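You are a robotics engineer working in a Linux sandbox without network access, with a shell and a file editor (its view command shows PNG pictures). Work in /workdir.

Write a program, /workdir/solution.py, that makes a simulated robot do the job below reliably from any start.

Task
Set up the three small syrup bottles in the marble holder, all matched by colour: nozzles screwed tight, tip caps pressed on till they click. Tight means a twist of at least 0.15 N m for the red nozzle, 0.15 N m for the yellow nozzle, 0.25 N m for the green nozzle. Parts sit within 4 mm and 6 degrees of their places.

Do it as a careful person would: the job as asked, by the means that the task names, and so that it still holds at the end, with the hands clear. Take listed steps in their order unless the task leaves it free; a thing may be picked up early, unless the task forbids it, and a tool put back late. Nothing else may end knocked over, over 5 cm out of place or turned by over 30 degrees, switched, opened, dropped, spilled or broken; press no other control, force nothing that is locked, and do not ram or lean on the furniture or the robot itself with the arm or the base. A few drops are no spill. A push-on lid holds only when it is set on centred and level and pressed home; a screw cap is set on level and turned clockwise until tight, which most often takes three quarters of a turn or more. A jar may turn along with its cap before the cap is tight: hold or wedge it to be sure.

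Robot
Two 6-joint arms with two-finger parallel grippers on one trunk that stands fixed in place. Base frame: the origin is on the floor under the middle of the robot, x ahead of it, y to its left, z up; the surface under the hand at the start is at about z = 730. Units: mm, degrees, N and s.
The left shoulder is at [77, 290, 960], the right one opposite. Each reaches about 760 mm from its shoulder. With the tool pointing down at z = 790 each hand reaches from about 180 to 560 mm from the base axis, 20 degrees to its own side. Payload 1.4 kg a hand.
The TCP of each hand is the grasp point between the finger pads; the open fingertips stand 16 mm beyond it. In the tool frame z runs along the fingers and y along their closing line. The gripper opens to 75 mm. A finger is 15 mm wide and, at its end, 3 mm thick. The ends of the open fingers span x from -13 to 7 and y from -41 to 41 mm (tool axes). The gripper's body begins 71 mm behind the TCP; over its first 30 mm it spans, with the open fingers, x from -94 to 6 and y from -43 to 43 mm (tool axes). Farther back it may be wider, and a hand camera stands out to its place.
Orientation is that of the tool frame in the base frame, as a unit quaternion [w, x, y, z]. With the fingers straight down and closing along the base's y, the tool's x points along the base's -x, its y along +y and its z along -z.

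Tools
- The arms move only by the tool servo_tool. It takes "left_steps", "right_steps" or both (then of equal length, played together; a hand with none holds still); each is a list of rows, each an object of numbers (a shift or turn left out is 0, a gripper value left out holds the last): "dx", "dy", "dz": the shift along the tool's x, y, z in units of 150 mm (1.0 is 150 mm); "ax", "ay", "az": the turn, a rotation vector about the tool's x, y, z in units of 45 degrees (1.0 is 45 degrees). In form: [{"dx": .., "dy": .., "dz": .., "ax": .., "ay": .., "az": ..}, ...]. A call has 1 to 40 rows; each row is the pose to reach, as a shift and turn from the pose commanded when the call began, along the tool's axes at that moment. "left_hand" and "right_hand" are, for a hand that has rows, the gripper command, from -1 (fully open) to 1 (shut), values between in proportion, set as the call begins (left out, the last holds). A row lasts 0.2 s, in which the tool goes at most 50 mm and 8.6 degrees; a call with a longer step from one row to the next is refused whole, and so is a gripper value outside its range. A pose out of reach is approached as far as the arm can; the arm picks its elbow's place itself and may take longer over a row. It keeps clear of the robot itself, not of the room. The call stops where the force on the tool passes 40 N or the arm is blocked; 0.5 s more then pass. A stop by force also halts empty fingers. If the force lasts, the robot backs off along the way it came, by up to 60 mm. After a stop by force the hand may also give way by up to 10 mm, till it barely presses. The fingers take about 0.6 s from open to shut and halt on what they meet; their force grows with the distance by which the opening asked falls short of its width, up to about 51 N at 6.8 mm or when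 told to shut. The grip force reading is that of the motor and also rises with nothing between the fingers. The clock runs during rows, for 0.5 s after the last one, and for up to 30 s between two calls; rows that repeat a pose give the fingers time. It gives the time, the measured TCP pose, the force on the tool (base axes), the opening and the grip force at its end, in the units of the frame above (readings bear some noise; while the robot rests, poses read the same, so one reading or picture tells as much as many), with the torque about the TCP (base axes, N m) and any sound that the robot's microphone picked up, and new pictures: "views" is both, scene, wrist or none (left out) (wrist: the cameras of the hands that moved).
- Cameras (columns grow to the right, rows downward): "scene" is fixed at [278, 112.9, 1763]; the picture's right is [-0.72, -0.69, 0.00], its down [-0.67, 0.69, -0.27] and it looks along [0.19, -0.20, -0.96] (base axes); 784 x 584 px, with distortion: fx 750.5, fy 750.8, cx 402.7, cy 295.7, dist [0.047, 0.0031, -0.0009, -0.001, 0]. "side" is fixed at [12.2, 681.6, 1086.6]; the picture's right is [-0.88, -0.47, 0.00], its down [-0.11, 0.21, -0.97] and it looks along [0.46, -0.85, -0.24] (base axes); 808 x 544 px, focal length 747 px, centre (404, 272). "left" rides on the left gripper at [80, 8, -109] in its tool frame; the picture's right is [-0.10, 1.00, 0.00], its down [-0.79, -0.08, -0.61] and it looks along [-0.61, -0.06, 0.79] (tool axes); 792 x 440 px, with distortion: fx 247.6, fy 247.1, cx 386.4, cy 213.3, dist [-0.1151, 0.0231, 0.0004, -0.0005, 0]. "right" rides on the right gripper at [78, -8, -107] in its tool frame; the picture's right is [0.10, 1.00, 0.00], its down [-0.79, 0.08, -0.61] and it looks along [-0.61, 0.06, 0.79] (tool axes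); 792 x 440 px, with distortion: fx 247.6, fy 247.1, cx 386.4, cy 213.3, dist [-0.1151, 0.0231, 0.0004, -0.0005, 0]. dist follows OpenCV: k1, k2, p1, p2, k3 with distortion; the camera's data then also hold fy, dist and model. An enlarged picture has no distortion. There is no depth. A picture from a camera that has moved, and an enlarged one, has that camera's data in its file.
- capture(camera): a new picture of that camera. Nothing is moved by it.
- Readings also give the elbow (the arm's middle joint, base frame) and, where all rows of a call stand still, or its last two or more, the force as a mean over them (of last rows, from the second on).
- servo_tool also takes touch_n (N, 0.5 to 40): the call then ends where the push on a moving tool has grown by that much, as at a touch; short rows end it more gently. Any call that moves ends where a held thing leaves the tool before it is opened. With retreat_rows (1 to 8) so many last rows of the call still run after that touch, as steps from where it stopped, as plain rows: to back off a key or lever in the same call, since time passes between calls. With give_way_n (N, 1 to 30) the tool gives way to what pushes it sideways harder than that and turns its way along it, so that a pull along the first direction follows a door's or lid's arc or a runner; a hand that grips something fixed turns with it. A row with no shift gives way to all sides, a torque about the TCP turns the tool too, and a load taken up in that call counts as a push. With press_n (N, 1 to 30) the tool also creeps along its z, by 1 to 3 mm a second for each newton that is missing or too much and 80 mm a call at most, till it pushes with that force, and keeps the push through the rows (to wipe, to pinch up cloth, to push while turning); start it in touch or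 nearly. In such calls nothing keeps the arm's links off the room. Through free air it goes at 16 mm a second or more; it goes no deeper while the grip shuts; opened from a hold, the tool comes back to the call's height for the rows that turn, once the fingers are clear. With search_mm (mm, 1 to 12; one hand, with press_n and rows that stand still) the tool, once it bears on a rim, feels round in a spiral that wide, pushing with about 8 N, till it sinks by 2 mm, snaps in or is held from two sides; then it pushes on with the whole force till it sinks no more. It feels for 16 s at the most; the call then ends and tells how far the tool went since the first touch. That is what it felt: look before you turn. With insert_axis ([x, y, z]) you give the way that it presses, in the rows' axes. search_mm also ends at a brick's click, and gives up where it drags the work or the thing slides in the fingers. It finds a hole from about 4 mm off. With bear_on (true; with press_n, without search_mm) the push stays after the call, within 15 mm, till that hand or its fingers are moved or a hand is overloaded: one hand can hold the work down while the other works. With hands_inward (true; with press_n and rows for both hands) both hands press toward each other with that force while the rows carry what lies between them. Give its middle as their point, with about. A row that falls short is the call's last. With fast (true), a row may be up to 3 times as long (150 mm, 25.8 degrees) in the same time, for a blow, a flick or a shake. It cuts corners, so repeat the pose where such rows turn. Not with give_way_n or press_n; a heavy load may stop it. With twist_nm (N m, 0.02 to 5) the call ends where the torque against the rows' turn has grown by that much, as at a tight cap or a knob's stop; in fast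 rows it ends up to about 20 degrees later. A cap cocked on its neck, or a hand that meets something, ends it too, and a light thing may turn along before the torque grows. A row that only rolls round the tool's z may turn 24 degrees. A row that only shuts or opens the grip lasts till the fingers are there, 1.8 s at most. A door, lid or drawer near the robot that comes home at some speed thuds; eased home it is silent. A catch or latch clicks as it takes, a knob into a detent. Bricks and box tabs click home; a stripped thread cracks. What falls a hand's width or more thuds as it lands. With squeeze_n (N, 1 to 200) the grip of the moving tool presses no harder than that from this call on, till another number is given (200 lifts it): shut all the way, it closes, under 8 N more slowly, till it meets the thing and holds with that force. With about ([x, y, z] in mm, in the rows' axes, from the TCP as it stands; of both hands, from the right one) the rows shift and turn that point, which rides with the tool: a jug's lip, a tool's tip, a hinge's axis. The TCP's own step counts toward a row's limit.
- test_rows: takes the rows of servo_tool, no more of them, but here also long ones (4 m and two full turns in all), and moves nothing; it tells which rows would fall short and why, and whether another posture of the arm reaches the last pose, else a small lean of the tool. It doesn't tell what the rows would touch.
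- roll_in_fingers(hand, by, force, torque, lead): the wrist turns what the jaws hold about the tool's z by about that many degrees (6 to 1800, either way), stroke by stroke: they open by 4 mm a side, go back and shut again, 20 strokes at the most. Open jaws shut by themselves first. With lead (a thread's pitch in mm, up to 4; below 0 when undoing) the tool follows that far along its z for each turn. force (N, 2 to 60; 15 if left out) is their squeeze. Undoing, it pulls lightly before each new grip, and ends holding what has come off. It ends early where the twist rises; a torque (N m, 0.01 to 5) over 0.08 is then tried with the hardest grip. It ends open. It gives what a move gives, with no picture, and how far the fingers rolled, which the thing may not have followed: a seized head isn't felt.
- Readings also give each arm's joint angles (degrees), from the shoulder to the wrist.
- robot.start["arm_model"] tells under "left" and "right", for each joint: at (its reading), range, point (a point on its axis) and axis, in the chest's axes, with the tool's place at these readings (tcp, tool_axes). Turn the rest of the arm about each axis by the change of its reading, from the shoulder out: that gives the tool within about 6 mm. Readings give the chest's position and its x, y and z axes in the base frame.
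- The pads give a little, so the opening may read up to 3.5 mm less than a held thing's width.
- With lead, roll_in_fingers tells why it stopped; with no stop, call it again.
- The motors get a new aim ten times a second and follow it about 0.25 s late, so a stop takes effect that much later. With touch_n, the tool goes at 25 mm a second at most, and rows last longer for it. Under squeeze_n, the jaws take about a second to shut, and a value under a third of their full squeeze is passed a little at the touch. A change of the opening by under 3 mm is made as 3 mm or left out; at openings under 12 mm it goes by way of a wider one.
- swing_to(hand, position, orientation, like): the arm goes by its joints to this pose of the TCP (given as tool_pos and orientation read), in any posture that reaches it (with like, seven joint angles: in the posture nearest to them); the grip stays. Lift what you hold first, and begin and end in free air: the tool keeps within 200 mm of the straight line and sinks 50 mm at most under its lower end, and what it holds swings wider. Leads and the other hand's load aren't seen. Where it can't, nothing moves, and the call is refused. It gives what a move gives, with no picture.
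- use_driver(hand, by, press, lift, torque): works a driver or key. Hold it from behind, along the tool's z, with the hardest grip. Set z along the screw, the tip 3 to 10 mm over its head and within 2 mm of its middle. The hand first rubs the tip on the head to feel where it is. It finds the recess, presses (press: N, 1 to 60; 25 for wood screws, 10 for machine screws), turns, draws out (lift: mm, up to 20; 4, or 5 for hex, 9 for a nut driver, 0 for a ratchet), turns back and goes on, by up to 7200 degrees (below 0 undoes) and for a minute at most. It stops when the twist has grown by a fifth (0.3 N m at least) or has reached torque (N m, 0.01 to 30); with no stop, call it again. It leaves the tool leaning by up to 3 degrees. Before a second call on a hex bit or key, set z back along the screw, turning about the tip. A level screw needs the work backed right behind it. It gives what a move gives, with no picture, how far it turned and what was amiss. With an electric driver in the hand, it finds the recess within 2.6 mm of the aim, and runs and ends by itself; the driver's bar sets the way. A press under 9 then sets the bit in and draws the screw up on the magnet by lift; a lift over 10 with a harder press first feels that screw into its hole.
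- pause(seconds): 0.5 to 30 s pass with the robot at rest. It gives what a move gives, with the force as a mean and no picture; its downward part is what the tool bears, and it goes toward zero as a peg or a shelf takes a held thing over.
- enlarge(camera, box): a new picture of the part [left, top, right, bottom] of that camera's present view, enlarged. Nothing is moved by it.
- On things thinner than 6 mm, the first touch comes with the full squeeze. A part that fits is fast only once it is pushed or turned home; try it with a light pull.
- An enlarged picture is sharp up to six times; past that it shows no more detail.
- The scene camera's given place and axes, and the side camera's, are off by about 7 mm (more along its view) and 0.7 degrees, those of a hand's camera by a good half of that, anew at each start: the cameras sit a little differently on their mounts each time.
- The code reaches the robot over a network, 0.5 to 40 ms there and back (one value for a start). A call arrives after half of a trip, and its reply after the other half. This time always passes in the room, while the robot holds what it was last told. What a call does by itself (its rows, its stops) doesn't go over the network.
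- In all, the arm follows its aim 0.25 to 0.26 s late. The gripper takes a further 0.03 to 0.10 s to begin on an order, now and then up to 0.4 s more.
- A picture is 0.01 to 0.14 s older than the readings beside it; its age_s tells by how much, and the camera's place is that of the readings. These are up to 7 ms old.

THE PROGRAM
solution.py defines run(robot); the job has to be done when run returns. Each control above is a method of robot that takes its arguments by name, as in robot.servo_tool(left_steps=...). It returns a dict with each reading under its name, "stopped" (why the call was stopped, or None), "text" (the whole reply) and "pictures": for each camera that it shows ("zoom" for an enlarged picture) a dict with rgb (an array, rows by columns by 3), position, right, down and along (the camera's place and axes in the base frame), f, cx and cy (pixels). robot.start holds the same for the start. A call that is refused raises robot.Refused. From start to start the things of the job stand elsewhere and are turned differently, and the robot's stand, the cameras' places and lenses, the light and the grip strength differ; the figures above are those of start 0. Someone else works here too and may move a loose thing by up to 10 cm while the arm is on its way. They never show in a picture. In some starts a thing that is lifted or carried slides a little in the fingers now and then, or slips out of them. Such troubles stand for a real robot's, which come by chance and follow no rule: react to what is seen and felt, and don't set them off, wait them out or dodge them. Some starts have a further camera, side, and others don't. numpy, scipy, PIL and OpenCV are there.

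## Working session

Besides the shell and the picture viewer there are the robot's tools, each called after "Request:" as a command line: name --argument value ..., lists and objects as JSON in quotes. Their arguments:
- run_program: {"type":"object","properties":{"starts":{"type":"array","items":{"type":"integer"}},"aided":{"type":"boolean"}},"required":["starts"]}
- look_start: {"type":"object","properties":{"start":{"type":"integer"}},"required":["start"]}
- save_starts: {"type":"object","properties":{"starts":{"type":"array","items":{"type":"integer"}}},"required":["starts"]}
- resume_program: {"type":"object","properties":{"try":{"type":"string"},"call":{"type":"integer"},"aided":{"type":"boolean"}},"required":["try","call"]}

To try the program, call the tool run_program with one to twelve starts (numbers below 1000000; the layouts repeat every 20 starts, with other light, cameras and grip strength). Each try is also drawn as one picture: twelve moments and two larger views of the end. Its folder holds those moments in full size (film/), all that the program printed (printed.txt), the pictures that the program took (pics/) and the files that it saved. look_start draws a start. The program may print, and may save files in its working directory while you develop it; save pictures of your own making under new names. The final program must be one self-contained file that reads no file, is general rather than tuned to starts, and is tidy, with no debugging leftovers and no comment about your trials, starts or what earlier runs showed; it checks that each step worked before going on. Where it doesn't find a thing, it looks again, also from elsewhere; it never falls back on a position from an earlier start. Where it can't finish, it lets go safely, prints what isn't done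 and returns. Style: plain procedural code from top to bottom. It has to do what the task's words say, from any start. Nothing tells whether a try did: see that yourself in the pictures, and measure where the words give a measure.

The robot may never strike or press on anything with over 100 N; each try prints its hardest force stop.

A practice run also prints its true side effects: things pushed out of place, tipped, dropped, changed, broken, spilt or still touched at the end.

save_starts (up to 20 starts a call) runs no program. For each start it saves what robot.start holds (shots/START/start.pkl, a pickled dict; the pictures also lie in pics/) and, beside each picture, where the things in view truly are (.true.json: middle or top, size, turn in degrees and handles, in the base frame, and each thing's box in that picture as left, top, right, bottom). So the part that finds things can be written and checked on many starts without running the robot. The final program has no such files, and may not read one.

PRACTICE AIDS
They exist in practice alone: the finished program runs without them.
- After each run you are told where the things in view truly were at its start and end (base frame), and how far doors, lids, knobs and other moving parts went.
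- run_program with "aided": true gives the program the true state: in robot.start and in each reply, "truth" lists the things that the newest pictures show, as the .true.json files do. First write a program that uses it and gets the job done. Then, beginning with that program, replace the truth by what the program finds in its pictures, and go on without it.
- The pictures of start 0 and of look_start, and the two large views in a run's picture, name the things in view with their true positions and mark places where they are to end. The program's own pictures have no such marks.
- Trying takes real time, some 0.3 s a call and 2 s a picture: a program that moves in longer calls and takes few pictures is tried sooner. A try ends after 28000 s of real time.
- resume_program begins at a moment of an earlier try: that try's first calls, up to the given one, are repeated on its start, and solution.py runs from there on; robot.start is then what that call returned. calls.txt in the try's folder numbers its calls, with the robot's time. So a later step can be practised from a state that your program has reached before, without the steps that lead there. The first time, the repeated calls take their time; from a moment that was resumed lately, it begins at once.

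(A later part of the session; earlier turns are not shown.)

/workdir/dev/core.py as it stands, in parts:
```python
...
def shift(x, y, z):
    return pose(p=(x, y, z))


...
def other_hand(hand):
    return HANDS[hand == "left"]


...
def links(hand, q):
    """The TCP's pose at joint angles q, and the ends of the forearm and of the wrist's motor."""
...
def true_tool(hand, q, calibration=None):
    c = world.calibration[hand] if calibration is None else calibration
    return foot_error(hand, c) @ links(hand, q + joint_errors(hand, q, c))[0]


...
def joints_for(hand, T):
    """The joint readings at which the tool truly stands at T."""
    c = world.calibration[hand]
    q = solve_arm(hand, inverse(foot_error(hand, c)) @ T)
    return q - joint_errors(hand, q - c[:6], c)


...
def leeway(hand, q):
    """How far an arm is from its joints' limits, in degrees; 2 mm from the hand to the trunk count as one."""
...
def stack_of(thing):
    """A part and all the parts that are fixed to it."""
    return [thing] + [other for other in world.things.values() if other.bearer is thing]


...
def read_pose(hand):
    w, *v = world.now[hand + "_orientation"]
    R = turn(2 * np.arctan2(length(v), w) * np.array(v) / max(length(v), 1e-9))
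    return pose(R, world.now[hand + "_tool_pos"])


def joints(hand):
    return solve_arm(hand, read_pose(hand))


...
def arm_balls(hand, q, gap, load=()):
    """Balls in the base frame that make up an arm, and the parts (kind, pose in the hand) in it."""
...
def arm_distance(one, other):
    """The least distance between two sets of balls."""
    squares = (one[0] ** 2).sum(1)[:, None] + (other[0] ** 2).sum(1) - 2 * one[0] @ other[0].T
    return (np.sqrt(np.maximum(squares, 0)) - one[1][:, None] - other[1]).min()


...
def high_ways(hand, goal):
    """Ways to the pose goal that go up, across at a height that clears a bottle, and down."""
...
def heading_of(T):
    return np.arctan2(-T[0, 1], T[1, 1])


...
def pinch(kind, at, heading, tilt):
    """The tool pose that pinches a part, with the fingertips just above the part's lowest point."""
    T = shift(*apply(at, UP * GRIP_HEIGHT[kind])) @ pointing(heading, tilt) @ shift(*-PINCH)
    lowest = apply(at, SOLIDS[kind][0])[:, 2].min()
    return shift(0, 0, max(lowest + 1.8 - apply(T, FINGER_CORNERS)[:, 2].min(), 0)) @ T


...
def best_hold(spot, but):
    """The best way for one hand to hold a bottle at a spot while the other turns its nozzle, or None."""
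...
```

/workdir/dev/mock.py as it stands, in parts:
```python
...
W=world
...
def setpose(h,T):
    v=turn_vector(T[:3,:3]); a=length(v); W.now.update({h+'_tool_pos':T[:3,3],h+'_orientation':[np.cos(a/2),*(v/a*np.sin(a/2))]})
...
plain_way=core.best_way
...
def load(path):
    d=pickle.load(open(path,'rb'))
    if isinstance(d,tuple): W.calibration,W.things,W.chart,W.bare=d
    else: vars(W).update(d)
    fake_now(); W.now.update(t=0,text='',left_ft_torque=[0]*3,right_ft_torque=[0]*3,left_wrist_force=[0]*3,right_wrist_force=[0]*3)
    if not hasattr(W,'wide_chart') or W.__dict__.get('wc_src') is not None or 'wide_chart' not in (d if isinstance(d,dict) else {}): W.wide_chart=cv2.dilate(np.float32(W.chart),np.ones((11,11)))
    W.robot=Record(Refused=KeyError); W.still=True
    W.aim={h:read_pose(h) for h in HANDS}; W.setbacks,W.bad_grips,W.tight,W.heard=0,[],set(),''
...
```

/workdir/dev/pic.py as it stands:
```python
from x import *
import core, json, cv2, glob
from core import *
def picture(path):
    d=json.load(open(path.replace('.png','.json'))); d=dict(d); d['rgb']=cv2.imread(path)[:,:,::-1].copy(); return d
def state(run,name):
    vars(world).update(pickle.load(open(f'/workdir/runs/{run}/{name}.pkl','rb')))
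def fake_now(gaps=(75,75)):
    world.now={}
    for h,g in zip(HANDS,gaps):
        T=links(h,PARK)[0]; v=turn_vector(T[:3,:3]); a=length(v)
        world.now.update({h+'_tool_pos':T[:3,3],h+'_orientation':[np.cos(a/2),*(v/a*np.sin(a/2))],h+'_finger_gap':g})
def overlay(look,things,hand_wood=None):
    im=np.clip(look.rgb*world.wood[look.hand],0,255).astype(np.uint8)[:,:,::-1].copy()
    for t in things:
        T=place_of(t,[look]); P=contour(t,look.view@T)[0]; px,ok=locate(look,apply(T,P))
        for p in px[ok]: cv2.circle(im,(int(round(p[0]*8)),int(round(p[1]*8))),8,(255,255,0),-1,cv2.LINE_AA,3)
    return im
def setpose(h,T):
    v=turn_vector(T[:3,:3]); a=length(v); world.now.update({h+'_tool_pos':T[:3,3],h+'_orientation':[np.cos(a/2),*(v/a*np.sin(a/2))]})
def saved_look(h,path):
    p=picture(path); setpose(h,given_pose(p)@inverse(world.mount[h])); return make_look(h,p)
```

```bash
cd /workdir; for s in 15 3 12 13; do echo == $s; grep -E "over well|in well|on floor|Setback|'holder'\]|line_up .*-107" runs/034_start$s/log.txt | cut -c1-330; done
```

```text
== 15
 [264-265 t437 cpu0.1] look_closely right ['green nozzle', 'green bottle', 'holder'] -> ok green nozzle fit 0.79/35 [615.3  56.  892. ] green bottle fit 0.79/72 [612.8  54.4 784.4] holder fit 0.63/32 [547.   80.2 730.2] | gN [614, 49, 910] y71 t1 gB [613, 49, 843] y-169 t1 -H [545, 74, 748] y-20 t0
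 [265-275 t446 cpu0.0] line_up green nozzle -107.6 [616.8  55.7 768.1] -> None err [0.9 1.  2.6]
  *[275] over well q7 -9 green bottle [615.9  54.6 765.5] tilt 0.1 F [ 4.1  2.6 -0.5] Mz -0.01 gap 37.5 gB [614, 51, 824] y-169 t1 gN [614, 50, 891] y71 t1
  *[276] in well q7 -9 green bottle [617.2  56.6 763.9] tilt 0.7 F [-1.2 -1.   1.8] Mz -0.01 gap 37.5 gB [615, 51, 824] y-169 t0 gN [615, 50, 891] y71 t1
 [278-280 t451 cpu0.2] look_closely right ['green nozzle', 'green bottle', 'holder'] -> ok green nozzle fit 0.83/33 [615.   53.  880.4] green bottle fit 0.83/72 [615.3  52.9 772.8] holder fit 0.54/42 [545.9  78.4 730.3] | gN [614, 49, 898] y71 t0 gB [614, 50, 831] y-169 t0 -H [545, 74, 748] y-20 t0
 [280-290 t459 cpu0.0] line_up green nozzle -107.6 [615.6  53.7 768.2] -> None err [ 0.4 -1.4 -0.2]
  *[290] over well q7 -9 green bottle [615.2  55.1 768.4] tilt 0.9 F [ 6.9  3.5 -0.7] Mz -0.01 gap 37.5 gB [615, 50, 827] y-169 t1 gN [614, 49, 893] y71 t1
  *[291] in well q7 -9 green bottle [616.   53.6 762.1] tilt 0.9 F [-1.1 -1.   1.2] Mz -0.01 gap 37.5 gB [614, 49, 822] y-169 t1 gN [614, 49, 889] y71 t1
 [293-295 t464 cpu0.2] look_closely right ['green nozzle', 'green bottle', 'holder'] -> ok green nozzle fit 0.85/33 [615.5  53.  878.5] green bottle fit 0.83/72 [616.4  53.  770.9] holder fit 0.52/40 [546.1  78.  730.4] | gN [615, 49, 896] y71 t1 gB [615, 50, 829] y-169 t1 -H [545, 74, 748] y-20 t0
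 [295-306 t473 cpu0.0] line_up green nozzle -107.6 [615.8  53.3 768.4] -> None err [-0.8 -0.9 -1.6]
  *[306] over well q7 -9 green bottle [616.7  54.2 770. ] tilt 0.6 F [-1.4 -1.  -1.7] Mz -0.01 gap 37.5 gB [615, 51, 829] y-169 t1 gN [615, 50, 896] y71 t1
  *[307] in well q7 -9 green bottle [618.7  55.5 765.9] tilt 1.3 F [-0.1  0.   3.8] Mz 0.04 gap 37.5 gB [616, 51, 825] y-169 t1 gN [616, 51, 892] y71 t1
 [309-312 t479 cpu0.2] look_closely right ['green nozzle', 'green bottle', 'holder'] -> ok green nozzle fit 0.85/33 [614.9  53.8 885.6] green bottle fit 0.85/72 [615.8  54.5 778. ] holder fit 0.60/32 [546.7  78.  730.4] | gN [615, 50, 903] y71 t1 gB [615, 51, 836] y-169 t1 -H [545, 74, 748] y-20 t0
 [312-324 t489 cpu0.1] line_up green nozzle -107.6 [616.4  53.3 768.4] -> None err [-0.1  0.4  0.3]
  *[324] over well q7 -10 green bottle [616.5  52.8 768. ] tilt 0.8 F [ 1.4  0.6 -1.8] Mz 0.02 gap 37.5 gB [615, 50, 826] y-168 t1 gN [615, 49, 893] y72 t1
  *[325] in well q7 -10 green bottle [618.1  54.4 765. ] tilt 1.5 F [ 0.6 -0.5  1.5] Mz -0.02 gap 37.5 gB [616, 50, 824] y-168 t1 gN [616, 49, 891] y72 t1
Setback: the green bottle doesn't go into its well
 [391-392 t620 cpu0.2] look_closely right ['green nozzle', 'green bottle', 'holder'] -> ok green nozzle fit 0.82/27 [613.2  58.7 890.6] green bottle fit 0.82/72 [611.   56.8 783. ] holder fit 0.62/29 [548.2  77.9 730.3] | gN [611, 55, 909] y42 t1 gB [610, 54, 842] y162 t1 -H [545, 74, 748] y-20 t0
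 [392-398 t626 cpu0.0] line_up green nozzle -107.6 [617.9  52.9 768.4] -> None err [-0.5  1.1 -0.4]
  *[398] over well q7 -10 green bottle [618.4  51.8 768.7] tilt 0.2 F [2.  1.5 0.5] Mz -0.03 gap 37.8 gB [617, 49, 828] y162 t1 gN [616, 49, 895] y41 t1
  *[399] in well q7 -10 green bottle [625.3  56.2 766. ] tilt 1.5 F [-5.7 -3.  -0.3] Mz -0.02 gap 37.8 gB [623, 53, 826] y162 t2 gN [620, 51, 893] y41 t2
 [401-403 t630 cpu0.2] look_closely right ['green nozzle', 'green bottle', 'holder'] -> ok green nozzle fit 0.81/27 [622.8  55.  880.6] green bottle fit 0.81/72 [625.2  56.  773. ] holder fit 0.63/40 [548.4  77.6 730.4] | gN [620, 51, 899] y42 t2 gB [622, 52, 832] y162 t2 -H [545, 74, 748] y-20 t0
 [403-415 t641 cpu0.1] line_up green nozzle -107.6 [618.1  52.6 768.5] -> None err [-0.   0.2  1.9]
  *[415] over well q7 -10 green bottle [618.1  52.4 766.6] tilt 0.7 F [ 0.7 -0.3 -1.9] Mz 0.03 gap 37.8 gB [616, 48, 826] y162 t2 gN [615, 47, 893] y42 t2
  *[416] in well q7 -10 green bottle [622.1  55.1 765.5] tilt 1.7 F [4.6 2.3 3.7] Mz -0.03 gap 37.8 gB [618, 50, 825] y162 t1 gN [617, 49, 892] y42 t1
 [418-420 t645 cpu0.1] look_closely right ['green nozzle', 'green bottle', 'holder'] -> ok green nozzle fit 0.88/28 [616.8  51.8 880.4] green bottle fit 0.88/72 [617.3  51.9 772.8] holder fit 0.58/39 [547.7  77.9 730.4] | gN [616, 49, 898] y42 t0 gB [616, 49, 831] y162 t0 -H [545, 74, 748] y-20 t0
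 [420-432 t655 cpu0.1] line_up green nozzle -107.6 [617.4  53.  768.4] -> None err [-1.2 -0.7 -2.7]
  *[432] over well q7 -10 green bottle [618.6  53.8 771.1] tilt 0.9 F [-0.7  0.2  0. ] Mz 0.01 gap 37.8 gB [618, 49, 830] y162 t1 gN [617, 49, 897] y41 t1
  *[433] in well q7 -9 green bottle [620.4  55.3 765.7] tilt 1.3 F [-2.3 -1.5  2.1] Mz -0.06 gap 37.8 gB [619, 50, 825] y162 t0 gN [618, 50, 892] y42 t1
 [435-438 t661 cpu0.2] look_closely right ['green nozzle', 'green bottle', 'holder'] -> ok green nozzle fit 0.86/27 [618.7  54.3 880.5] green bottle fit 0.86/72 [618.9  53.7 772.9] holder fit 0.67/37 [546.6  78.3 730.4] | gN [619, 50, 898] y41 t0 gB [619, 50, 831] y161 t0 -H [545, 74, 748] y-20 t0
 [438-443 t666 cpu0.0] line_up green nozzle -107.6 [616.4  53.6 768.5] -> None err [ -2.3  -1.7 -12.3]
  *[443] over well q7 -9 green bottle [618.6  55.4 780.7] tilt 0.5 F [ 0.   0.6 -1.3] Mz 0.00 gap 37.8 gB [619, 50, 840] y161 t1 gN [618, 50, 907] y41 t1
  *[444] in well q7 -9 green bottle [620.2  56.9 766.8] tilt 0.7 F [ 0.8  0.4 -0.1] Mz 0.05 gap 37.8 gB [621, 52, 826] y161 t1 gN [620, 51, 893] y41 t1
Setback: the green bottle doesn't go into its well
 [776-777 t1157 cpu0.1] look_closely left ['yellow nozzle', 'yellow bottle', 'holder'] -> ok yellow nozzle fit 1.00/21 [543.3  77.3 890.2] yellow bottle fit 0.75/72 [543.8  76.6 782.7] holder fit 0.82/57 [546.7  79.1 730.4] | yN [543, 72, 906] y174 t1 yB [543, 72, 839] y-152 t1 -H [545, 74, 748] y-20 t0
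 [777-782 t1162 cpu0.0] line_up yellow nozzle -107.6 [546.7  79.1 768.4] -> None err [ 3.4 -2.4  0.2]
  *[782] over well q7 23 yellow bottle [543.2  81.5 768.2] tilt 0.4 F [ 1.1 -1.1 -1.1] Mz 0.01 gap 37.8 yB [543, 76, 824] y-152 t1 yN [544, 75, 891] y174 t1
  *[783] in well q7 23 yellow bottle [545.6  79.7 755.9] tilt 0.1 F [ 2.7 -1.  -0.6] Mz 0.03 gap 37.8 yB [545, 75, 812] y-152 t1 yN [546, 75, 879] y174 t1
  *[784] on floor q7 23 yellow bottle [545.2  79.8 740.6] tilt 0.4 F [ 1.9 -2.   3.5] Mz 0.03 gap 37.8 yB [545, 75, 798] y-152 t0 yN [545, 75, 865] y174 t0
 [1093-1094 t1596 cpu0.2] look_closely left ['red nozzle', 'red bottle', 'holder'] -> ok red nozzle fit 1.00/21 [482.4 104.8 897.4] red bottle fit 0.76/68 [482.9 103.7 789.8] holder fit 0.92/53 [545.1  75.8 730.5] | rN [483, 103, 914] y-154 t0 rB [483, 102, 847] y-74 t0 -H [545, 74, 748] y-20 t0
 [1094-1102 t1603 cpu0.0] line_up red nozzle -107.6 [475.7 101.3 768.5] -> None err [ 2.1 -0.   4. ]
  *[1102] over well q7 22 red bottle [473.5 101.3 764.5] tilt 0.3 F [ 6.2 -2.6 -1.1] Mz -0.01 gap 37.8 rB [474, 99, 821] y-74 t1 rN [475, 99, 888] y-154 t1
  *[1103] in well q7 22 red bottle [474.6 101.8 749.2] tilt 0.4 F [ 3.2 -2.  -0.4] Mz 0.02 gap 37.8 rB [475, 99, 806] y-74 t1 rN [476, 99, 873] y-154 t1
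  *[1104] on floor q7 22 red bottle [474.8 101.9 740.2] tilt 0.3 F [ 4.4 -2.4  4.3] Mz 0.02 gap 37.8 rB [475, 99, 798] y-74 t1 rN [476, 99, 865] y-154 t1
 [1129-1130 t1649 cpu0.2] look_closely left ['green nozzle', 'green bottle', 'holder'] -> ok green nozzle fit 0.85/26 [612.3  49.7 887.4] green bottle fit 0.81/37 [612.4  49.7 779.8] holder fit 0.42/5 [553.8  77.1 730.5] | gN [612, 43, 904] y161 t1 gB [611, 44, 837] y-78 t1 -H [545, 74, 748] y-20 t0
 [1130-1135 t1654 cpu0.0] line_up green nozzle -107.6 [623.3  51.7 768.4] -> None err [ 3.6 -2.2  3.2]
  *[1135] over well q7 -7 green bottle [619.6  53.8 765.2] tilt 1.2 F [ 4.8 -2.2 -2.8] Mz 0.02 gap 38.1 gB [616, 48, 822] y-78 t2 gN [617, 47, 889] y162 t2
  *[1136] in well q7 -7 green bottle [618.8  53.4 758.2] tilt 0.8 F [ 2.7 -1.1 -0.1] Mz -0.01 gap 38.1 gB [617, 47, 814] y-78 t2 gN [619, 46, 881] y161 t2
  *[1137] on floor q7 -7 green bottle [618.   53.4 741. ] tilt 0.8 F [ 1.8 -0.6  5.5] Mz 0.02 gap 38.1 gB [616, 47, 799] y-78 t2 gN [618, 46, 866] y161 t2
== 3
 [257-258 t402 cpu0.1] look_closely left ['red nozzle', 'red bottle', 'holder'] -> ok red nozzle fit 0.90/30 [602.4  -7.8 884.7] red bottle fit 0.76/72 [600.9  -7.5 777.1] holder fit 0.53/80 [605.4  70.1 730.4] | rN [599, -10, 902] y-95 t1 rB [598, -10, 835] y21 t1 -H [601, 67, 748] y91 t0
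 [258-267 t411 cpu0.0] line_up red nozzle -107.6 [607.4  -3.9 768.2] -> None err [-0.1 -0.2  1.2]
  *[267] over well q7 20 red bottle [607.5  -3.7 767. ] tilt 0.1 F [ 7.5 -5.5 -0.5] Mz 0.00 gap 38.1 rB [605, -5, 824] y21 t1 rN [605, -5, 891] y-95 t1
  *[268] in well q7 20 red bottle [607.1  -4.4 755.3] tilt 0.3 F [ 1.5 -1.  -0.6] Mz 0.00 gap 38.1 rB [604, -6, 814] y21 t1 rN [605, -6, 881] y-95 t1
  *[269] on floor q7 20 red bottle [607.6  -4.2 739.4] tilt 0.3 F [ 1.5 -1.8  4.5] Mz 0.04 gap 38.1 rB [604, -6, 798] y21 t1 rN [605, -6, 865] y-95 t1
 [518-519 t776 cpu0.2] look_closely left ['yellow nozzle', 'yellow bottle', 'holder'] -> ok yellow nozzle fit 0.76/25 [604.5  68.1 886.3] yellow bottle fit 0.75/72 [603.   68.1 778.7] holder fit 0.69/74 [607.3  69.8 730.5] | yN [600, 67, 903] y116 t1 yB [599, 67, 836] y166 t1 -H [601, 67, 748] y91 t0
 [519-527 t783 cpu0.1] line_up yellow nozzle -107.6 [607.3  69.8 768.5] -> None err [ 0.9 -0.6  1.7]
  *[527] over well q7 8 yellow bottle [606.4  70.4 766.9] tilt 0.3 F [ 1.8 -1.6 -1.5] Mz 0.00 gap 37.7 yB [603, 69, 824] y166 t1 yN [603, 69, 891] y116 t1
  *[528] in well q7 8 yellow bottle [606.1  70.1 749.6] tilt 0.4 F [ 2.  -0.5 -1.1] Mz 0.03 gap 37.7 yB [603, 68, 807] y166 t1 yN [604, 69, 874] y116 t1
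  *[529] on floor q7 8 yellow bottle [606.4  70.3 739.9] tilt 0.3 F [ 2.2 -2.6  2.8] Mz 0.03 gap 37.7 yB [603, 68, 798] y166 t1 yN [603, 69, 865] y116 t1
 [819-820 t1226 cpu0.2] look_closely left ['green nozzle', 'green bottle', 'holder'] -> ok green nozzle fit 0.76/21 [603.2 143.4 888.3] green bottle fit 0.76/72 [601.4 143.3 780.7] holder fit 0.79/46 [608.1  69.7 730.5] | gN [600, 142, 903] y133 t1 gB [598, 142, 836] y-101 t1 -H [601, 67, 748] y91 t0
 [820-829 t1234 cpu0.1] line_up green nozzle -107.6 [606.5 143.7 768.7] -> None err [ 2.2 -1.   2.1]
  *[829] over well q7 15 green bottle [604.3 144.7 766.6] tilt 0.6 F [ 3.3 -1.7 -0.7] Mz -0.03 gap 38.1 gB [602, 143, 823] y-101 t1 gN [603, 143, 890] y133 t1
  *[830] in well q7 15 green bottle [603.9 144.3 748.9] tilt 0.7 F [ 1.5 -0.4 -1.4] Mz 0.00 gap 38.1 gB [602, 142, 805] y-101 t1 gN [604, 143, 872] y133 t1
  *[831] on floor q7 15 green bottle [603.9 144.  741. ] tilt 0.6 F [ 3.8 -0.5  5.2] Mz 0.04 gap 38.1 gB [602, 142, 798] y-101 t1 gN [603, 143, 865] y133 t1
== 12
 [286-287 t491 cpu0.2] look_closely left ['green nozzle', 'green bottle', 'holder'] -> ok green nozzle fit 0.85/25 [629.8 151.7 887.6] green bottle fit 0.85/72 [629.1 151.1 780. ] holder fit 0.32/14 [562.3 158.  729.4] | gN [622, 152, 903] y47 t1 gB [621, 151, 836] y54 t1 -H [550, 157, 748] y-1 t0
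 [287-295 t498 cpu0.0] line_up green nozzle -107.6 [636.3 156.8 767. ] -> None err [ 0.7 -0.1 -0.5]
  *[295] over well q7 13 green bottle [635.6 156.9 767.5] tilt 0.3 F [-0.2  0.8 -0.6] Mz 0.00 gap 37.8 gB [627, 158, 824] y54 t1 gN [627, 158, 891] y47 t1
  *[296] in well q7 13 green bottle [634.4 155.8 752.9] tilt 0.5 F [-0.1  0.4 -1.2] Mz -0.02 gap 37.8 gB [626, 157, 810] y54 t1 gN [627, 157, 877] y47 t1
  *[297] on floor q7 13 green bottle [634.8 155.8 741.2] tilt 0.7 F [0.2 0.2 4.6] Mz 0.03 gap 37.8 gB [626, 156, 798] y54 t1 gN [627, 157, 865] y47 t1
 [531-532 t859 cpu0.2] look_closely left ['yellow nozzle', 'yellow bottle', 'holder'] -> ok yellow nozzle fit 0.86/22 [561.8 155.7 886.4] yellow bottle fit 0.78/72 [560.8 155.6 778.8] holder fit 0.77/48 [560.9 158.2 729.5] | yN [553, 155, 902] y115 t1 yB [552, 155, 835] y-165 t1 -H [550, 157, 748] y-1 t0
 [532-540 t866 cpu0.0] line_up yellow nozzle -107.6 [560.9 158.2 767.5] -> None err [ 1.3 -0.7  2.2]
  *[540] over well q7 15 yellow bottle [559.7 159.  765.3] tilt 0.2 F [ 0.9 -0.6 -1.2] Mz 0.02 gap 38.1 yB [551, 159, 822] y-165 t1 yN [552, 159, 889] y115 t1
  *[541] in well q7 15 yellow bottle [560.4 158.1 755.4] tilt 0.3 F [-0.3 -0.2 -1.5] Mz 0.00 gap 38.1 yB [552, 158, 812] y-165 t0 yN [552, 159, 879] y115 t0
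  *[542] on floor q7 15 yellow bottle [560.4 157.8 741.2] tilt 0.5 F [ 5.2 -1.5  3.2] Mz 0.04 gap 38.1 yB [552, 158, 798] y-165 t0 yN [552, 159, 865] y115 t0
 [790-791 t1226 cpu0.2] look_closely left ['red nozzle', 'red bottle', 'holder'] -> ok red nozzle fit 1.00/23 [488.  160.4 889.4] red bottle fit 0.76/68 [488.6 160.3 781.8] holder fit 0.77/36 [559.3 154.5 729.6] | rN [480, 163, 906] y61 t0 rB [480, 163, 839] y88 t0 -H [550, 157, 748] y-1 t0
 [791-800 t1234 cpu0.0] line_up red nozzle -107.6 [485.4 156.3 768.1] -> None err [ 0.7 -0.3  3. ]
  *[800] over well q7 17 red bottle [484.7 156.7 765.1] tilt 0.4 F [-2.3 -0.1 -1.7] Mz 0.03 gap 37.8 rB [476, 158, 822] y88 t0 rN [476, 159, 889] y61 t0
  *[801] in well q7 17 red bottle [485.4 156.5 753.1] tilt 0.6 F [ 2.4 -0.6 -0.8] Mz 0.00 gap 37.8 rB [476, 158, 810] y88 t0 rN [476, 159, 877] y61 t0
  *[802] on floor q7 17 red bottle [486.1 157.4 740.7] tilt 0.9 F [ 5.4 -1.7  4.8] Mz 0.02 gap 37.8 rB [476, 158, 798] y88 t1 rN [476, 159, 865] y61 t1
== 13
 [325-326 t524 cpu0.2] look_closely right ['green nozzle', 'green bottle', 'holder'] -> ok green nozzle fit 0.82/23 [ 634.6 -133.7  886. ] green bottle fit 0.82/72 [ 633.3 -130.8  778.4] holder fit 0.74/119 [637.2 -67.8 730.5] | gN [627, -128, 905] y-162 t2 gB [626, -126, 838] y137 t2 -H [629, -62, 748] y-88 t0
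 [326-337 t534 cpu0.1] line_up green nozzle -107.6 [ 639.6 -141.8  768.3] -> None err [0.3 0.3 1.5]
  *[337] over well q7 7 green bottle [ 639.2 -142.1  766.8] tilt 0.6 F [-0.5  0.  -1.3] Mz 0.00 gap 38.2 gB [632, -136, 826] y137 t1 gN [632, -137, 893] y-162 t1
  *[338] in well q7 7 green bottle [ 639.9 -142.6  759.8] tilt 0.7 F [-0.5 -0.3  3.3] Mz -0.04 gap 38.2 gB [633, -136, 820] y137 t1 gN [633, -137, 887] y-162 t1
  *[339] on floor q7 7 green bottle [ 645.2 -141.8  737.7] tilt 1.2 F [-3.3 -0.1  3.7] Mz 0.02 gap 38.2 gB [634, -136, 799] y137 t3 gN [638, -136, 866] y-162 t3
 [574-575 t884 cpu0.2] look_closely right ['yellow nozzle', 'yellow bottle', 'holder'] -> ok yellow nozzle fit 0.85/27 [636.9 -65.8 891.7] yellow bottle fit 0.85/72 [636.3 -65.4 784.1] holder fit 0.80/42 [635.4 -68.8 730.5] | yN [631, -59, 911] y-162 t1 yB [630, -59, 844] y143 t1 -H [629, -62, 748] y-88 t0
 [575-582 t890 cpu0.0] line_up yellow nozzle -107.6 [635.4 -68.8 768.5] -> None err [ 0.1 -0.8  0.6]
  *[582] over well q7 19 yellow bottle [635.3 -68.1 767.9] tilt 0.3 F [ 2.7  1.8 -1.3] Mz -0.01 gap 38.0 yB [630, -63, 828] y143 t1 yN [631, -63, 895] y-162 t1
  *[583] in well q7 19 yellow bottle [636.5 -68.  760.8] tilt 0.3 F [ 0.4  1.4 -0.4] Mz -0.03 gap 38.0 yB [631, -62, 821] y143 t1 yN [632, -62, 888] y-162 t1
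 [585-588 t896 cpu0.2] look_closely right ['yellow nozzle', 'yellow bottle', 'holder'] -> ok yellow nozzle fit 0.85/28 [637.3 -68.7 883.8] yellow bottle fit 0.85/72 [637.  -68.1 776.2] holder fit 0.93/45 [635.1 -68.4 730.6] | yN [631, -62, 903] y-162 t1 yB [630, -62, 836] y144 t1 -H [629, -62, 748] y-88 t0
 [588-595 t902 cpu0.0] line_up yellow nozzle -107.6 [635.1 -68.4 768.6] -> None err [-2.5 -1.6 -7.4]
  *[595] over well q7 19 yellow bottle [637.6 -66.8 776. ] tilt 0.7 F [ 0.4  0.1 -0.8] Mz -0.03 gap 38.0 yB [631, -62, 837] y144 t1 yN [631, -62, 904] y-162 t1
  *[596] in well q7 19 yellow bottle [639.5 -65.6 764.2] tilt 0.9 F [-2.1 -1.3  2.2] Mz 0.01 gap 38.0 yB [633, -61, 825] y144 t1 yN [633, -62, 892] y-162 t1
 [598-601 t908 cpu0.2] look_closely right ['yellow nozzle', 'yellow bottle', 'holder'] -> ok yellow nozzle fit 0.86/27 [636.9 -68.3 889.7] yellow bottle fit 0.86/72 [638.9 -67.5 782.2] holder fit 0.80/39 [634.6 -67.8 730.5] | yN [631, -63, 909] y-162 t1 yB [632, -62, 842] y144 t1 -H [629, -62, 748] y-88 t0
 [601-608 t914 cpu0.0] line_up yellow nozzle -107.6 [634.6 -67.8 768.5] -> None err [2.  1.  1.4]
  *[608] over well q7 19 yellow bottle [632.6 -68.8 767.2] tilt 0.3 F [ 2.5  1.3 -0.8] Mz -0.04 gap 38.0 yB [627, -64, 827] y144 t0 yN [627, -64, 894] y-162 t0
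  *[609] in well q7 19 yellow bottle [635.9 -67.  760.3] tilt 1.1 F [ 0.9  0.3 -0.2] Mz -0.04 gap 38.0 yB [630, -62, 821] y144 t1 yN [629, -63, 888] y-162 t1
 [611-614 t919 cpu0.1] look_closely right ['yellow nozzle', 'yellow bottle', 'holder'] -> ok yellow nozzle fit 0.83/28 [633.6 -67.9 880.2] yellow bottle fit 0.83/72 [634.5 -67.8 772.6] holder fit 0.84/47 [633.6 -67.3 730.2] | yN [629, -63, 900] y-162 t0 yB [629, -63, 833] y144 t0 -H [629, -62, 748] y-88 t0
 [614-623 t927 cpu0.0] line_up yellow nozzle -107.6 [633.6 -67.3 768.2] -> None err [ 1.1 -0.6  0.6]
  *[623] over well q7 19 yellow bottle [632.5 -66.6 767.6] tilt 0.2 F [ 0.9  0.5 -1. ] Mz -0.02 gap 38.0 yB [627, -62, 828] y144 t0 yN [627, -63, 895] y-162 t0
  *[624] in well q7 19 yellow bottle [633.9 -66.3 756.1] tilt 0.8 F [ 0.5  0.6 -0.6] Mz -0.03 gap 38.0 yB [628, -61, 817] y144 t0 yN [628, -62, 884] y-162 t0
  *[625] on floor q7 19 yellow bottle [635.7 -66.8 737.3] tilt 1.0 F [0.9 0.7 2.6] Mz 0.02 gap 38.0 yB [629, -61, 798] y144 t0 yN [629, -62, 865] y-162 t1
 [858-859 t1274 cpu0.1] look_closely left ['red nozzle', 'red bottle', 'holder'] -> ok red nozzle fit 0.76/27 [627.9   3.1 887.4] red bottle fit 0.76/72 [626.1   3.2 779.8] holder fit 0.50/31 [631.8 -64.2 730.3] | rN [620, 6, 905] y40 t1 rB [619, 6, 838] y-26 t1 -H [629, -62, 748] y-88 t0
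 [859-868 t1282 cpu0.1] line_up red nozzle -107.6 [628.5   9.7 768.4] -> None err [ 0.4 -0.2  0.9]
  *[868] over well q7 15 red bottle [628.1   9.9 767.5] tilt 0.3 F [ 3.9 -1.4 -1. ] Mz 0.02 gap 38.0 rB [620, 13, 826] y-26 t0 rN [621, 13, 893] y40 t0
  *[869] in well q7 15 red bottle [632.4   8.6 759.8] tilt 0.9 F [ 3.3 -1.4 -0.8] Mz 0.01 gap 38.0 rB [624, 12, 819] y-25 t1 rN [624, 13, 886] y40 t1
  *[870] on floor q7 14 red bottle [634.1   7.8 738.9] tilt 1.3 F [ 1.5 -1.3  2.5] Mz 0.00 gap 38.0 rB [625, 12, 798] y-25 t1 rN [625, 13, 865] y40 t1
```

```bash
cd /workdir; grep -n -E "leant" runs/0{26,29,31,34}_start*/log.txt | cut -c1-220; grep -n -B12 -A8 "!\[224\]" runs/034_start12/log.txt | cut -c1-220; sed -n 222,227p runs/034_start12/calls.txt | cut -c1-300; ls runs/034_start12 runs/034_start12/film
```

```text
runs/026_start8/log.txt:40:   ![102] the left forearm leant on something, up to 4 N
runs/026_start8/log.txt:147:   ![320] the left forearm leant on something, up to 6 N
runs/026_start8/log.txt:148:   ![321] the left forearm leant on something, up to 5 N
runs/034_start12/log.txt:80:   ![224] the right forearm leant on something, up to 7 N
68-  *[207] step 0.21 q7 -43 green nozzle [381.5  23.8 840.2] tilt 0.3 F [-1.2 -1.4  0.3] Mz 0.26 gap 37.4 gB [371, 26, 790] y63 t1 gN [371, 27, 857] y71 t1
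69-  *[208] step 0.21 q7 -41 green nozzle [381.   23.6 840.1] tilt 0.5 F [-4.2 -4.9  0. ] Mz 0.22 gap 37.4 gB [371, 25, 790] y62 t1 gN [371, 27, 857] y69 t1
70-  *[209] step 0.31 q7 -38 green nozzle [381.   23.6 840.3] tilt 0.2 F [-0.6 -2.3  0.9] Mz 0.35 gap 37.4 gB [371, 25, 790] y61 t1 gN [371, 26, 857] y67 t1
71-  *[210] step 0.22 q7 -36 green nozzle [380.6  23.1 840.3] tilt 0.5 F [-2.4 -1.6 -0.8] Mz 0.26 gap 37.4 gB [370, 25, 790] y59 t1 gN [371, 26, 857] y64 t1
72-  *[211] step 0.21 q7 -34 green nozzle [379.7  22.7 840.4] tilt 0.6 F [-0.8 -2.6  0.1] Mz 0.26 gap 37.4 gB [369, 24, 790] y57 t1 gN [370, 26, 858] y61 t1
73-  *[212] step 0.32 q7 -32 green nozzle [379.6  23.8 840.8] tilt 0.6 F [2.6 2.4 0.6] Mz 0.37 gap 37.4 gB [370, 24, 790] y56 t1 gN [370, 26, 858] y59 t1
74-  *[213] step 0.35 q7 -30 green nozzle [379.8  22.8 840.4] tilt 0.6 F [-0.8 -1.2  0.2] Mz 0.40 gap 37.4 gB [370, 24, 790] y56 t1 gN [370, 26, 857] y58 t1
75-  *[214] step 0.35 q7 -28 green nozzle [380.1  23.  840.5] tilt 0.7 F [1.1 1.5 2.4] Mz 0.40 gap 37.4 gB [370, 24, 790] y56 t1 gN [370, 26, 857] y55 t1
76-  *[215] step 0.37 q7 -26 green nozzle [379.9  22.7 840.2] tilt 0.6 F [ 0.2 -0.2  0.9] Mz 0.42 gap 37.4 gB [370, 24, 790] y55 t1 gN [370, 25, 857] y53 t1
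77-  *[216] step 0.24 q7 -24 green nozzle [380.7  23.1 841. ] tilt 0.6 F [4.8 6.4 2.9] Mz 0.28 gap 37.4 gB [370, 24, 790] y54 t1 gN [371, 26, 857] y51 t1
78-  *[217] step 0.43 q7 -22 green nozzle [380.3  22.7 840.5] tilt 0.7 F [-1.   0.2  1. ] Mz 0.49 gap 37.4 gB [370, 24, 790] y54 t1 gN [371, 25, 857] y48 t1
79-  *[218] step 0.52 q7 -20 green nozzle [380.2  22.6 840.4] tilt 0.6 F [-1.7 -1.7 -0.5] Mz 0.58 gap 37.4 gB [370, 24, 790] y54 t1 gN [370, 25, 857] y47 t1
80:   ![224] the right forearm leant on something, up to 7 N
81- [221-224 t384 cpu0.3] travel right [ 288.5 -456.1  967.7] -> None 
82-[111-227 t387 cpu3.0] tighten green nozzle green bottle green cap -> None 
83-checkpoint c3 call 227
84- [227-227 t387 cpu0.9] best_grip green cap [380.2  22.6 873.6] True -> right cost 12 head -83 tilt 0 
85-  [227-227 t387 cpu0.9] best_grip green cap [380.2  22.6 873.6] True -> right cost 12 head -83 tilt 0 
86-  [227-230 t400 cpu0.2] travel left [286.7 460.1 967.6] -> None 
87-  [231-236 t415 cpu0.5] travel right [555.3 -88.4 801.3] -> None 
88-  [238-239 t416 cpu0.0] look_closely right ['green cap'] -> ok green cap fit 0.83/66 [557.3 -87.2 739.2] | gC [548, -87, 740] y-80 t0
222 375.1 s test_rows
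223 375.2 s test_rows
224 383.8 s servo_tool
225 384.5 s servo_tool
226 385.4 s servo_tool
227 387.3 s servo_tool
runs/034_start12:
c1.pkl
c10.pkl
c11.pkl
c12.pkl
c2.pkl
c3.pkl
c4.pkl
c5.pkl
c6.pkl
c7.pkl
c8.pkl
c9.pkl
calls.txt
film
film.png
log.txt
pics
printed.txt
solution.py

runs/034_start12/film:
00_0s.png
01_38s.png
02_108s.png
03_155s.png
04_229s.png
05_324s.png
06_409s.png
07_581s.png
08_797s.png
09_984s.png
10_1153s.png
11_1249s.png
```

```bash
cd /workdir/dev; grep -n -E "steady|travel" ../runs/034_start12/log.txt | sed -n 1,14p | cut -c1-200; sed -n 36,42p ../runs/026_start8/log.txt | cut -c1-200; sed -n 143,150p ../runs/026_start8/log.txt | cut -c1-200
cat > t67.py <<'E'
from mock import *
load('../runs/034_start12/c3.pkl')
n=W.things['nozzle','green']; spot=np.r_[n.at[:2,3],TABLE]
hold=best_hold(spot,stack_of(n)); print(hold.hand,heading_of(hold.pose)/DEG,np.array(hold.arc)/DEG)
setpose(hold.hand,links(hold.hand,joints_for(hold.hand,hold.pose))[0]); W.now[hold.hand+'_finger_gap']=46
h=other_hand(hold.hand)
for hd in hold.arc:
    T=pinch('nozzle',n.at,hd,0); q=joints_for(h,T)
    if abs(q[5]/DEG+20)<6: break
q=joints_for(h,T@shift(0,0,-50)); setpose(h,links(h,q)[0]); W.now[h+'_finger_gap']=54; W.aim[h]=read_pose(h)
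print(q/DEG,joints(hold.hand)/DEG)
way=plain_way(h,high_ways(h,true_tool(h,PARK)),20)
mb=arm_balls(hold.hand,joints(hold.hand),46)
for T in way[::2]:
    q=joints_for(h,T); p,r=arm_balls(h,q,54); k=r>40
    print(T[:3,3].round(),(q/DEG).round(),'arm-arm %.0f fore %.0f lee %.0f'%(arm_distance((p,r),mb),arm_distance((p[k],r[k]),mb),leeway(h,q)),links(h,q)[1].round().tolist())
E
timeout 100 python t67.py
```

```text
10:   [34-36 t108 cpu0.1] travel left [596.5 315.  864.5] -> None 
13:   [39-41 t112 cpu0.0] travel left [597.5 314.9 863. ] -> None 
16:  [48-51 t131 cpu2.1] travel left [377.5  20.  828.1] -> None 
22:   [57-59 t145 cpu0.1] travel left [286.7 460.1 967.6] -> None 
23:   [60-62 t154 cpu0.1] travel right [533.8 -15.2 793.7] -> None 
26:  [69-71 t168 cpu0.3] travel right [ 418.5 -200.2  757.4] -> None 
30:  [77-79 t180 cpu0.1] travel right [ 421.  -199.2  796.2] -> None 
33: [87-90 t197 cpu0.8] travel right [380.8  20.1 879.5] -> None 
41:  [111-114 t231 cpu0.2] travel right [ 288.5 -456.1  967.7] -> None 
42:  [114-118 t243 cpu0.3] travel left [348.9   0.1 822.8] -> None 
44: [111-125 t250 cpu1.3] steady green nozzle green cap -> left cost 13 head -142 arc 6 z 78 
45: [126-129 t258 cpu0.2] travel right [377.6  22.3 884.7] -> None 
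81: [221-224 t384 cpu0.3] travel right [ 288.5 -456.1  967.7] -> None 
86:  [227-230 t400 cpu0.2] travel left [286.7 460.1 967.6] -> None 
[32-92 t186 cpu11.1] set_nozzle_on red nozzle red bottle red cap -> None 
checkpoint c2 call 92
  [93-95 t203 cpu0.4] travel left [300.7 137.3 822.8] -> None 
  [96-97 t203 cpu0.0] look_closely left ['red nozzle'] -> ok red nozzle fit 0.97/76 [298.8 101.4 838.2] | rN [311, 103, 860] y-131 t0
   ![102] the left forearm leant on something, up to 4 N
 [92-103 t208 cpu0.9] steady red nozzle red cap -> left cost 20 head 90 arc 5 z 78 
 [104-105 t215 cpu0.1] travel right [299.8 101.2 879.7] -> None 
[264-311 t491 cpu8.7] set_nozzle_on yellow nozzle yellow bottle yellow cap -> None 
checkpoint c6 call 311
  [312-314 t509 cpu0.4] travel left [301.3 138.3 822.8] -> None 
  [315-316 t509 cpu0.0] look_closely left ['yellow nozzle'] -> ok yellow nozzle fit 0.99/76 [299.8 103.7 838.4] | yN [312, 106, 860] y136 t0
   ![320] the left forearm leant on something, up to 6 N
   ![321] the left forearm leant on something, up to 5 N
 [311-322 t514 cpu1.0] steady yellow nozzle yellow cap -> left cost 20 head 90 arc 5 z 78 
 [323-324 t522 cpu0.1] travel right [300.8 103.5 879.9] -> None 
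left -142.5 [115.22 105.22  95.22  85.22  75.22  65.22]
[ 47.6   55.52  39.93  85.29  87.79 -25.55] [ 62.9   67.39  77.47  63.42 153.63 -62.67]
[382.  26. 906.] [ 48.  56.  39.  85.  88. -26.] arm-arm 43 fore 48 lee 3 [[224.0, -120.0, 1169.0], [389.0, 60.0, 1148.0], [388.0, 60.0, 1074.0], [436.0, 111.0, 1074.0]]
[392.  36. 907.] [ 48.  58.  34.  86.  88. -26.] arm-arm 46 fore 46 lee 2 [[226.0, -118.0, 1159.0], [391.0, 63.0, 1150.0], [393.0, 65.0, 1076.0], [441.0, 116.0, 1079.0]]
[401.  46. 905.] [ 48.  61.  28.  86.  88. -26.] arm-arm 43 fore 43 lee 2 [[229.0, -115.0, 1147.0], [395.0, 66.0, 1149.0], [398.0, 70.0, 1075.0], [446.0, 122.0, 1081.0]]
[408.  46. 904.] [ 47.  62.  26.  86.  88. -26.] arm-arm 44 fore 44 lee 2 [[232.0, -116.0, 1143.0], [400.0, 63.0, 1149.0], [404.0, 68.0, 1075.0], [452.0, 119.0, 1081.0]]
[424.  22. 922.] [ 44.  59.  29.  86.  88. -26.] arm-arm 61 fore 66 lee 2 [[236.0, -132.0, 1157.0], [413.0, 37.0, 1167.0], [419.0, 43.0, 1093.0], [469.0, 91.0, 1101.0]]
[446. -23. 939.] [ 38.  54.  33.  86.  88. -26.] arm-arm 66 fore 100 lee 2 [[243.0, -157.0, 1174.0], [437.0, -7.0, 1183.0], [443.0, -2.0, 1110.0], [498.0, 40.0, 1118.0]]
[463. -75. 955.] [ 31.  50.  38.  86.  88. -27.] arm-arm 92 fore 135 lee 2 [[248.0, -186.0, 1190.0], [457.0, -58.0, 1199.0], [463.0, -54.0, 1125.0], [523.0, -18.0, 1133.0]]
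[ 473. -128.  970.] [ 25.  45.  43.  86.  88. -27.] arm-arm 128 fore 168 lee 2 [[247.0, -213.0, 1206.0], [469.0, -110.0, 1214.0], [475.0, -107.0, 1140.0], [539.0, -78.0, 1147.0]]
[ 474. -181.  984.] [ 18.  41.  48.  86.  89. -27.] arm-arm 166 fore 198 lee 2 [[241.0, -240.0, 1220.0], [473.0, -162.0, 1227.0], [480.0, -160.0, 1153.0], [546.0, -138.0, 1160.0]]
[ 468. -232.  996.] [ 12.  36.  53.  86.  89. -28.] arm-arm 188 fore 225 lee 2 [[230.0, -264.0, 1233.0], [470.0, -213.0, 1239.0], [477.0, -211.0, 1165.0], [545.0, -197.0, 1172.0]]
[ 454. -280. 1007.] [  6.  32.  57.  86.  89. -28.] arm-arm 208 fore 249 lee 2 [[216.0, -285.0, 1245.0], [460.0, -261.0, 1249.0], [467.0, -261.0, 1176.0], [536.0, -254.0, 1182.0]]
[ 434. -325. 1017.] [ -1.  27.  62.  86.  89. -28.] arm-arm 228 fore 269 lee 2 [[199.0, -302.0, 1255.0], [444.0, -306.0, 1259.0], [450.0, -306.0, 1185.0], [520.0, -307.0, 1191.0]]
[ 409. -365. 1025.] [ -7.  22.  67.  86.  89. -29.] arm-arm 248 fore 285 lee 2 [[179.0, -315.0, 1264.0], [422.0, -347.0, 1266.0], [428.0, -348.0, 1193.0], [497.0, -357.0, 1198.0]]
[ 379. -399. 1031.] [-14.  18.  72.  86.  90. -29.] arm-arm 267 fore 298 lee 2 [[158.0, -324.0, 1271.0], [395.0, -383.0, 1273.0], [401.0, -384.0, 1199.0], [468.0, -401.0, 1204.0]]
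[ 345. -427. 1036.] [-20.  13.  77.  86.  90. -29.] arm-arm 283 fore 307 lee 2 [[135.0, -328.0, 1277.0], [365.0, -413.0, 1277.0], [370.0, -415.0, 1203.0], [435.0, -439.0, 1208.0]]
[ 313. -447. 1036.] [-26.   9.  82.  86.  90. -30.] arm-arm 295 fore 312 lee 2 [[116.0, -327.0, 1281.0], [336.0, -435.0, 1277.0], [340.0, -437.0, 1204.0], [403.0, -468.0, 1208.0]]
[ 293. -455. 1025.] [-29.   6.  87.  83.  90. -30.] arm-arm 297 fore 313 lee 5 [[106.0, -326.0, 1282.0], [319.0, -446.0, 1266.0], [323.0, -448.0, 1193.0], [384.0, -482.0, 1196.0]]
[ 289. -456. 1004.] [-30.   5.  94.  78.  90. -30.] arm-arm 290 fore 314 lee 10 [[106.0, -327.0, 1282.0], [316.0, -448.0, 1245.0], [319.0, -450.0, 1171.0], [380.0, -485.0, 1175.0]]
[ 289. -456.  982.] [-30.   5.  99.  73.  90. -30.] arm-arm 281 fore 314 lee 15 [[110.0, -329.0, 1281.0], [316.0, -448.0, 1223.0], [319.0, -450.0, 1149.0], [380.0, -484.0, 1153.0]]
[ 289. -456.  970.] [-30.   5. 101.  71.  90. -30.] arm-arm 276 fore 315 lee 17 [[112.0, -330.0, 1281.0], [315.0, -447.0, 1211.0], [319.0, -449.0, 1137.0], [379.0, -484.0, 1141.0]]
```

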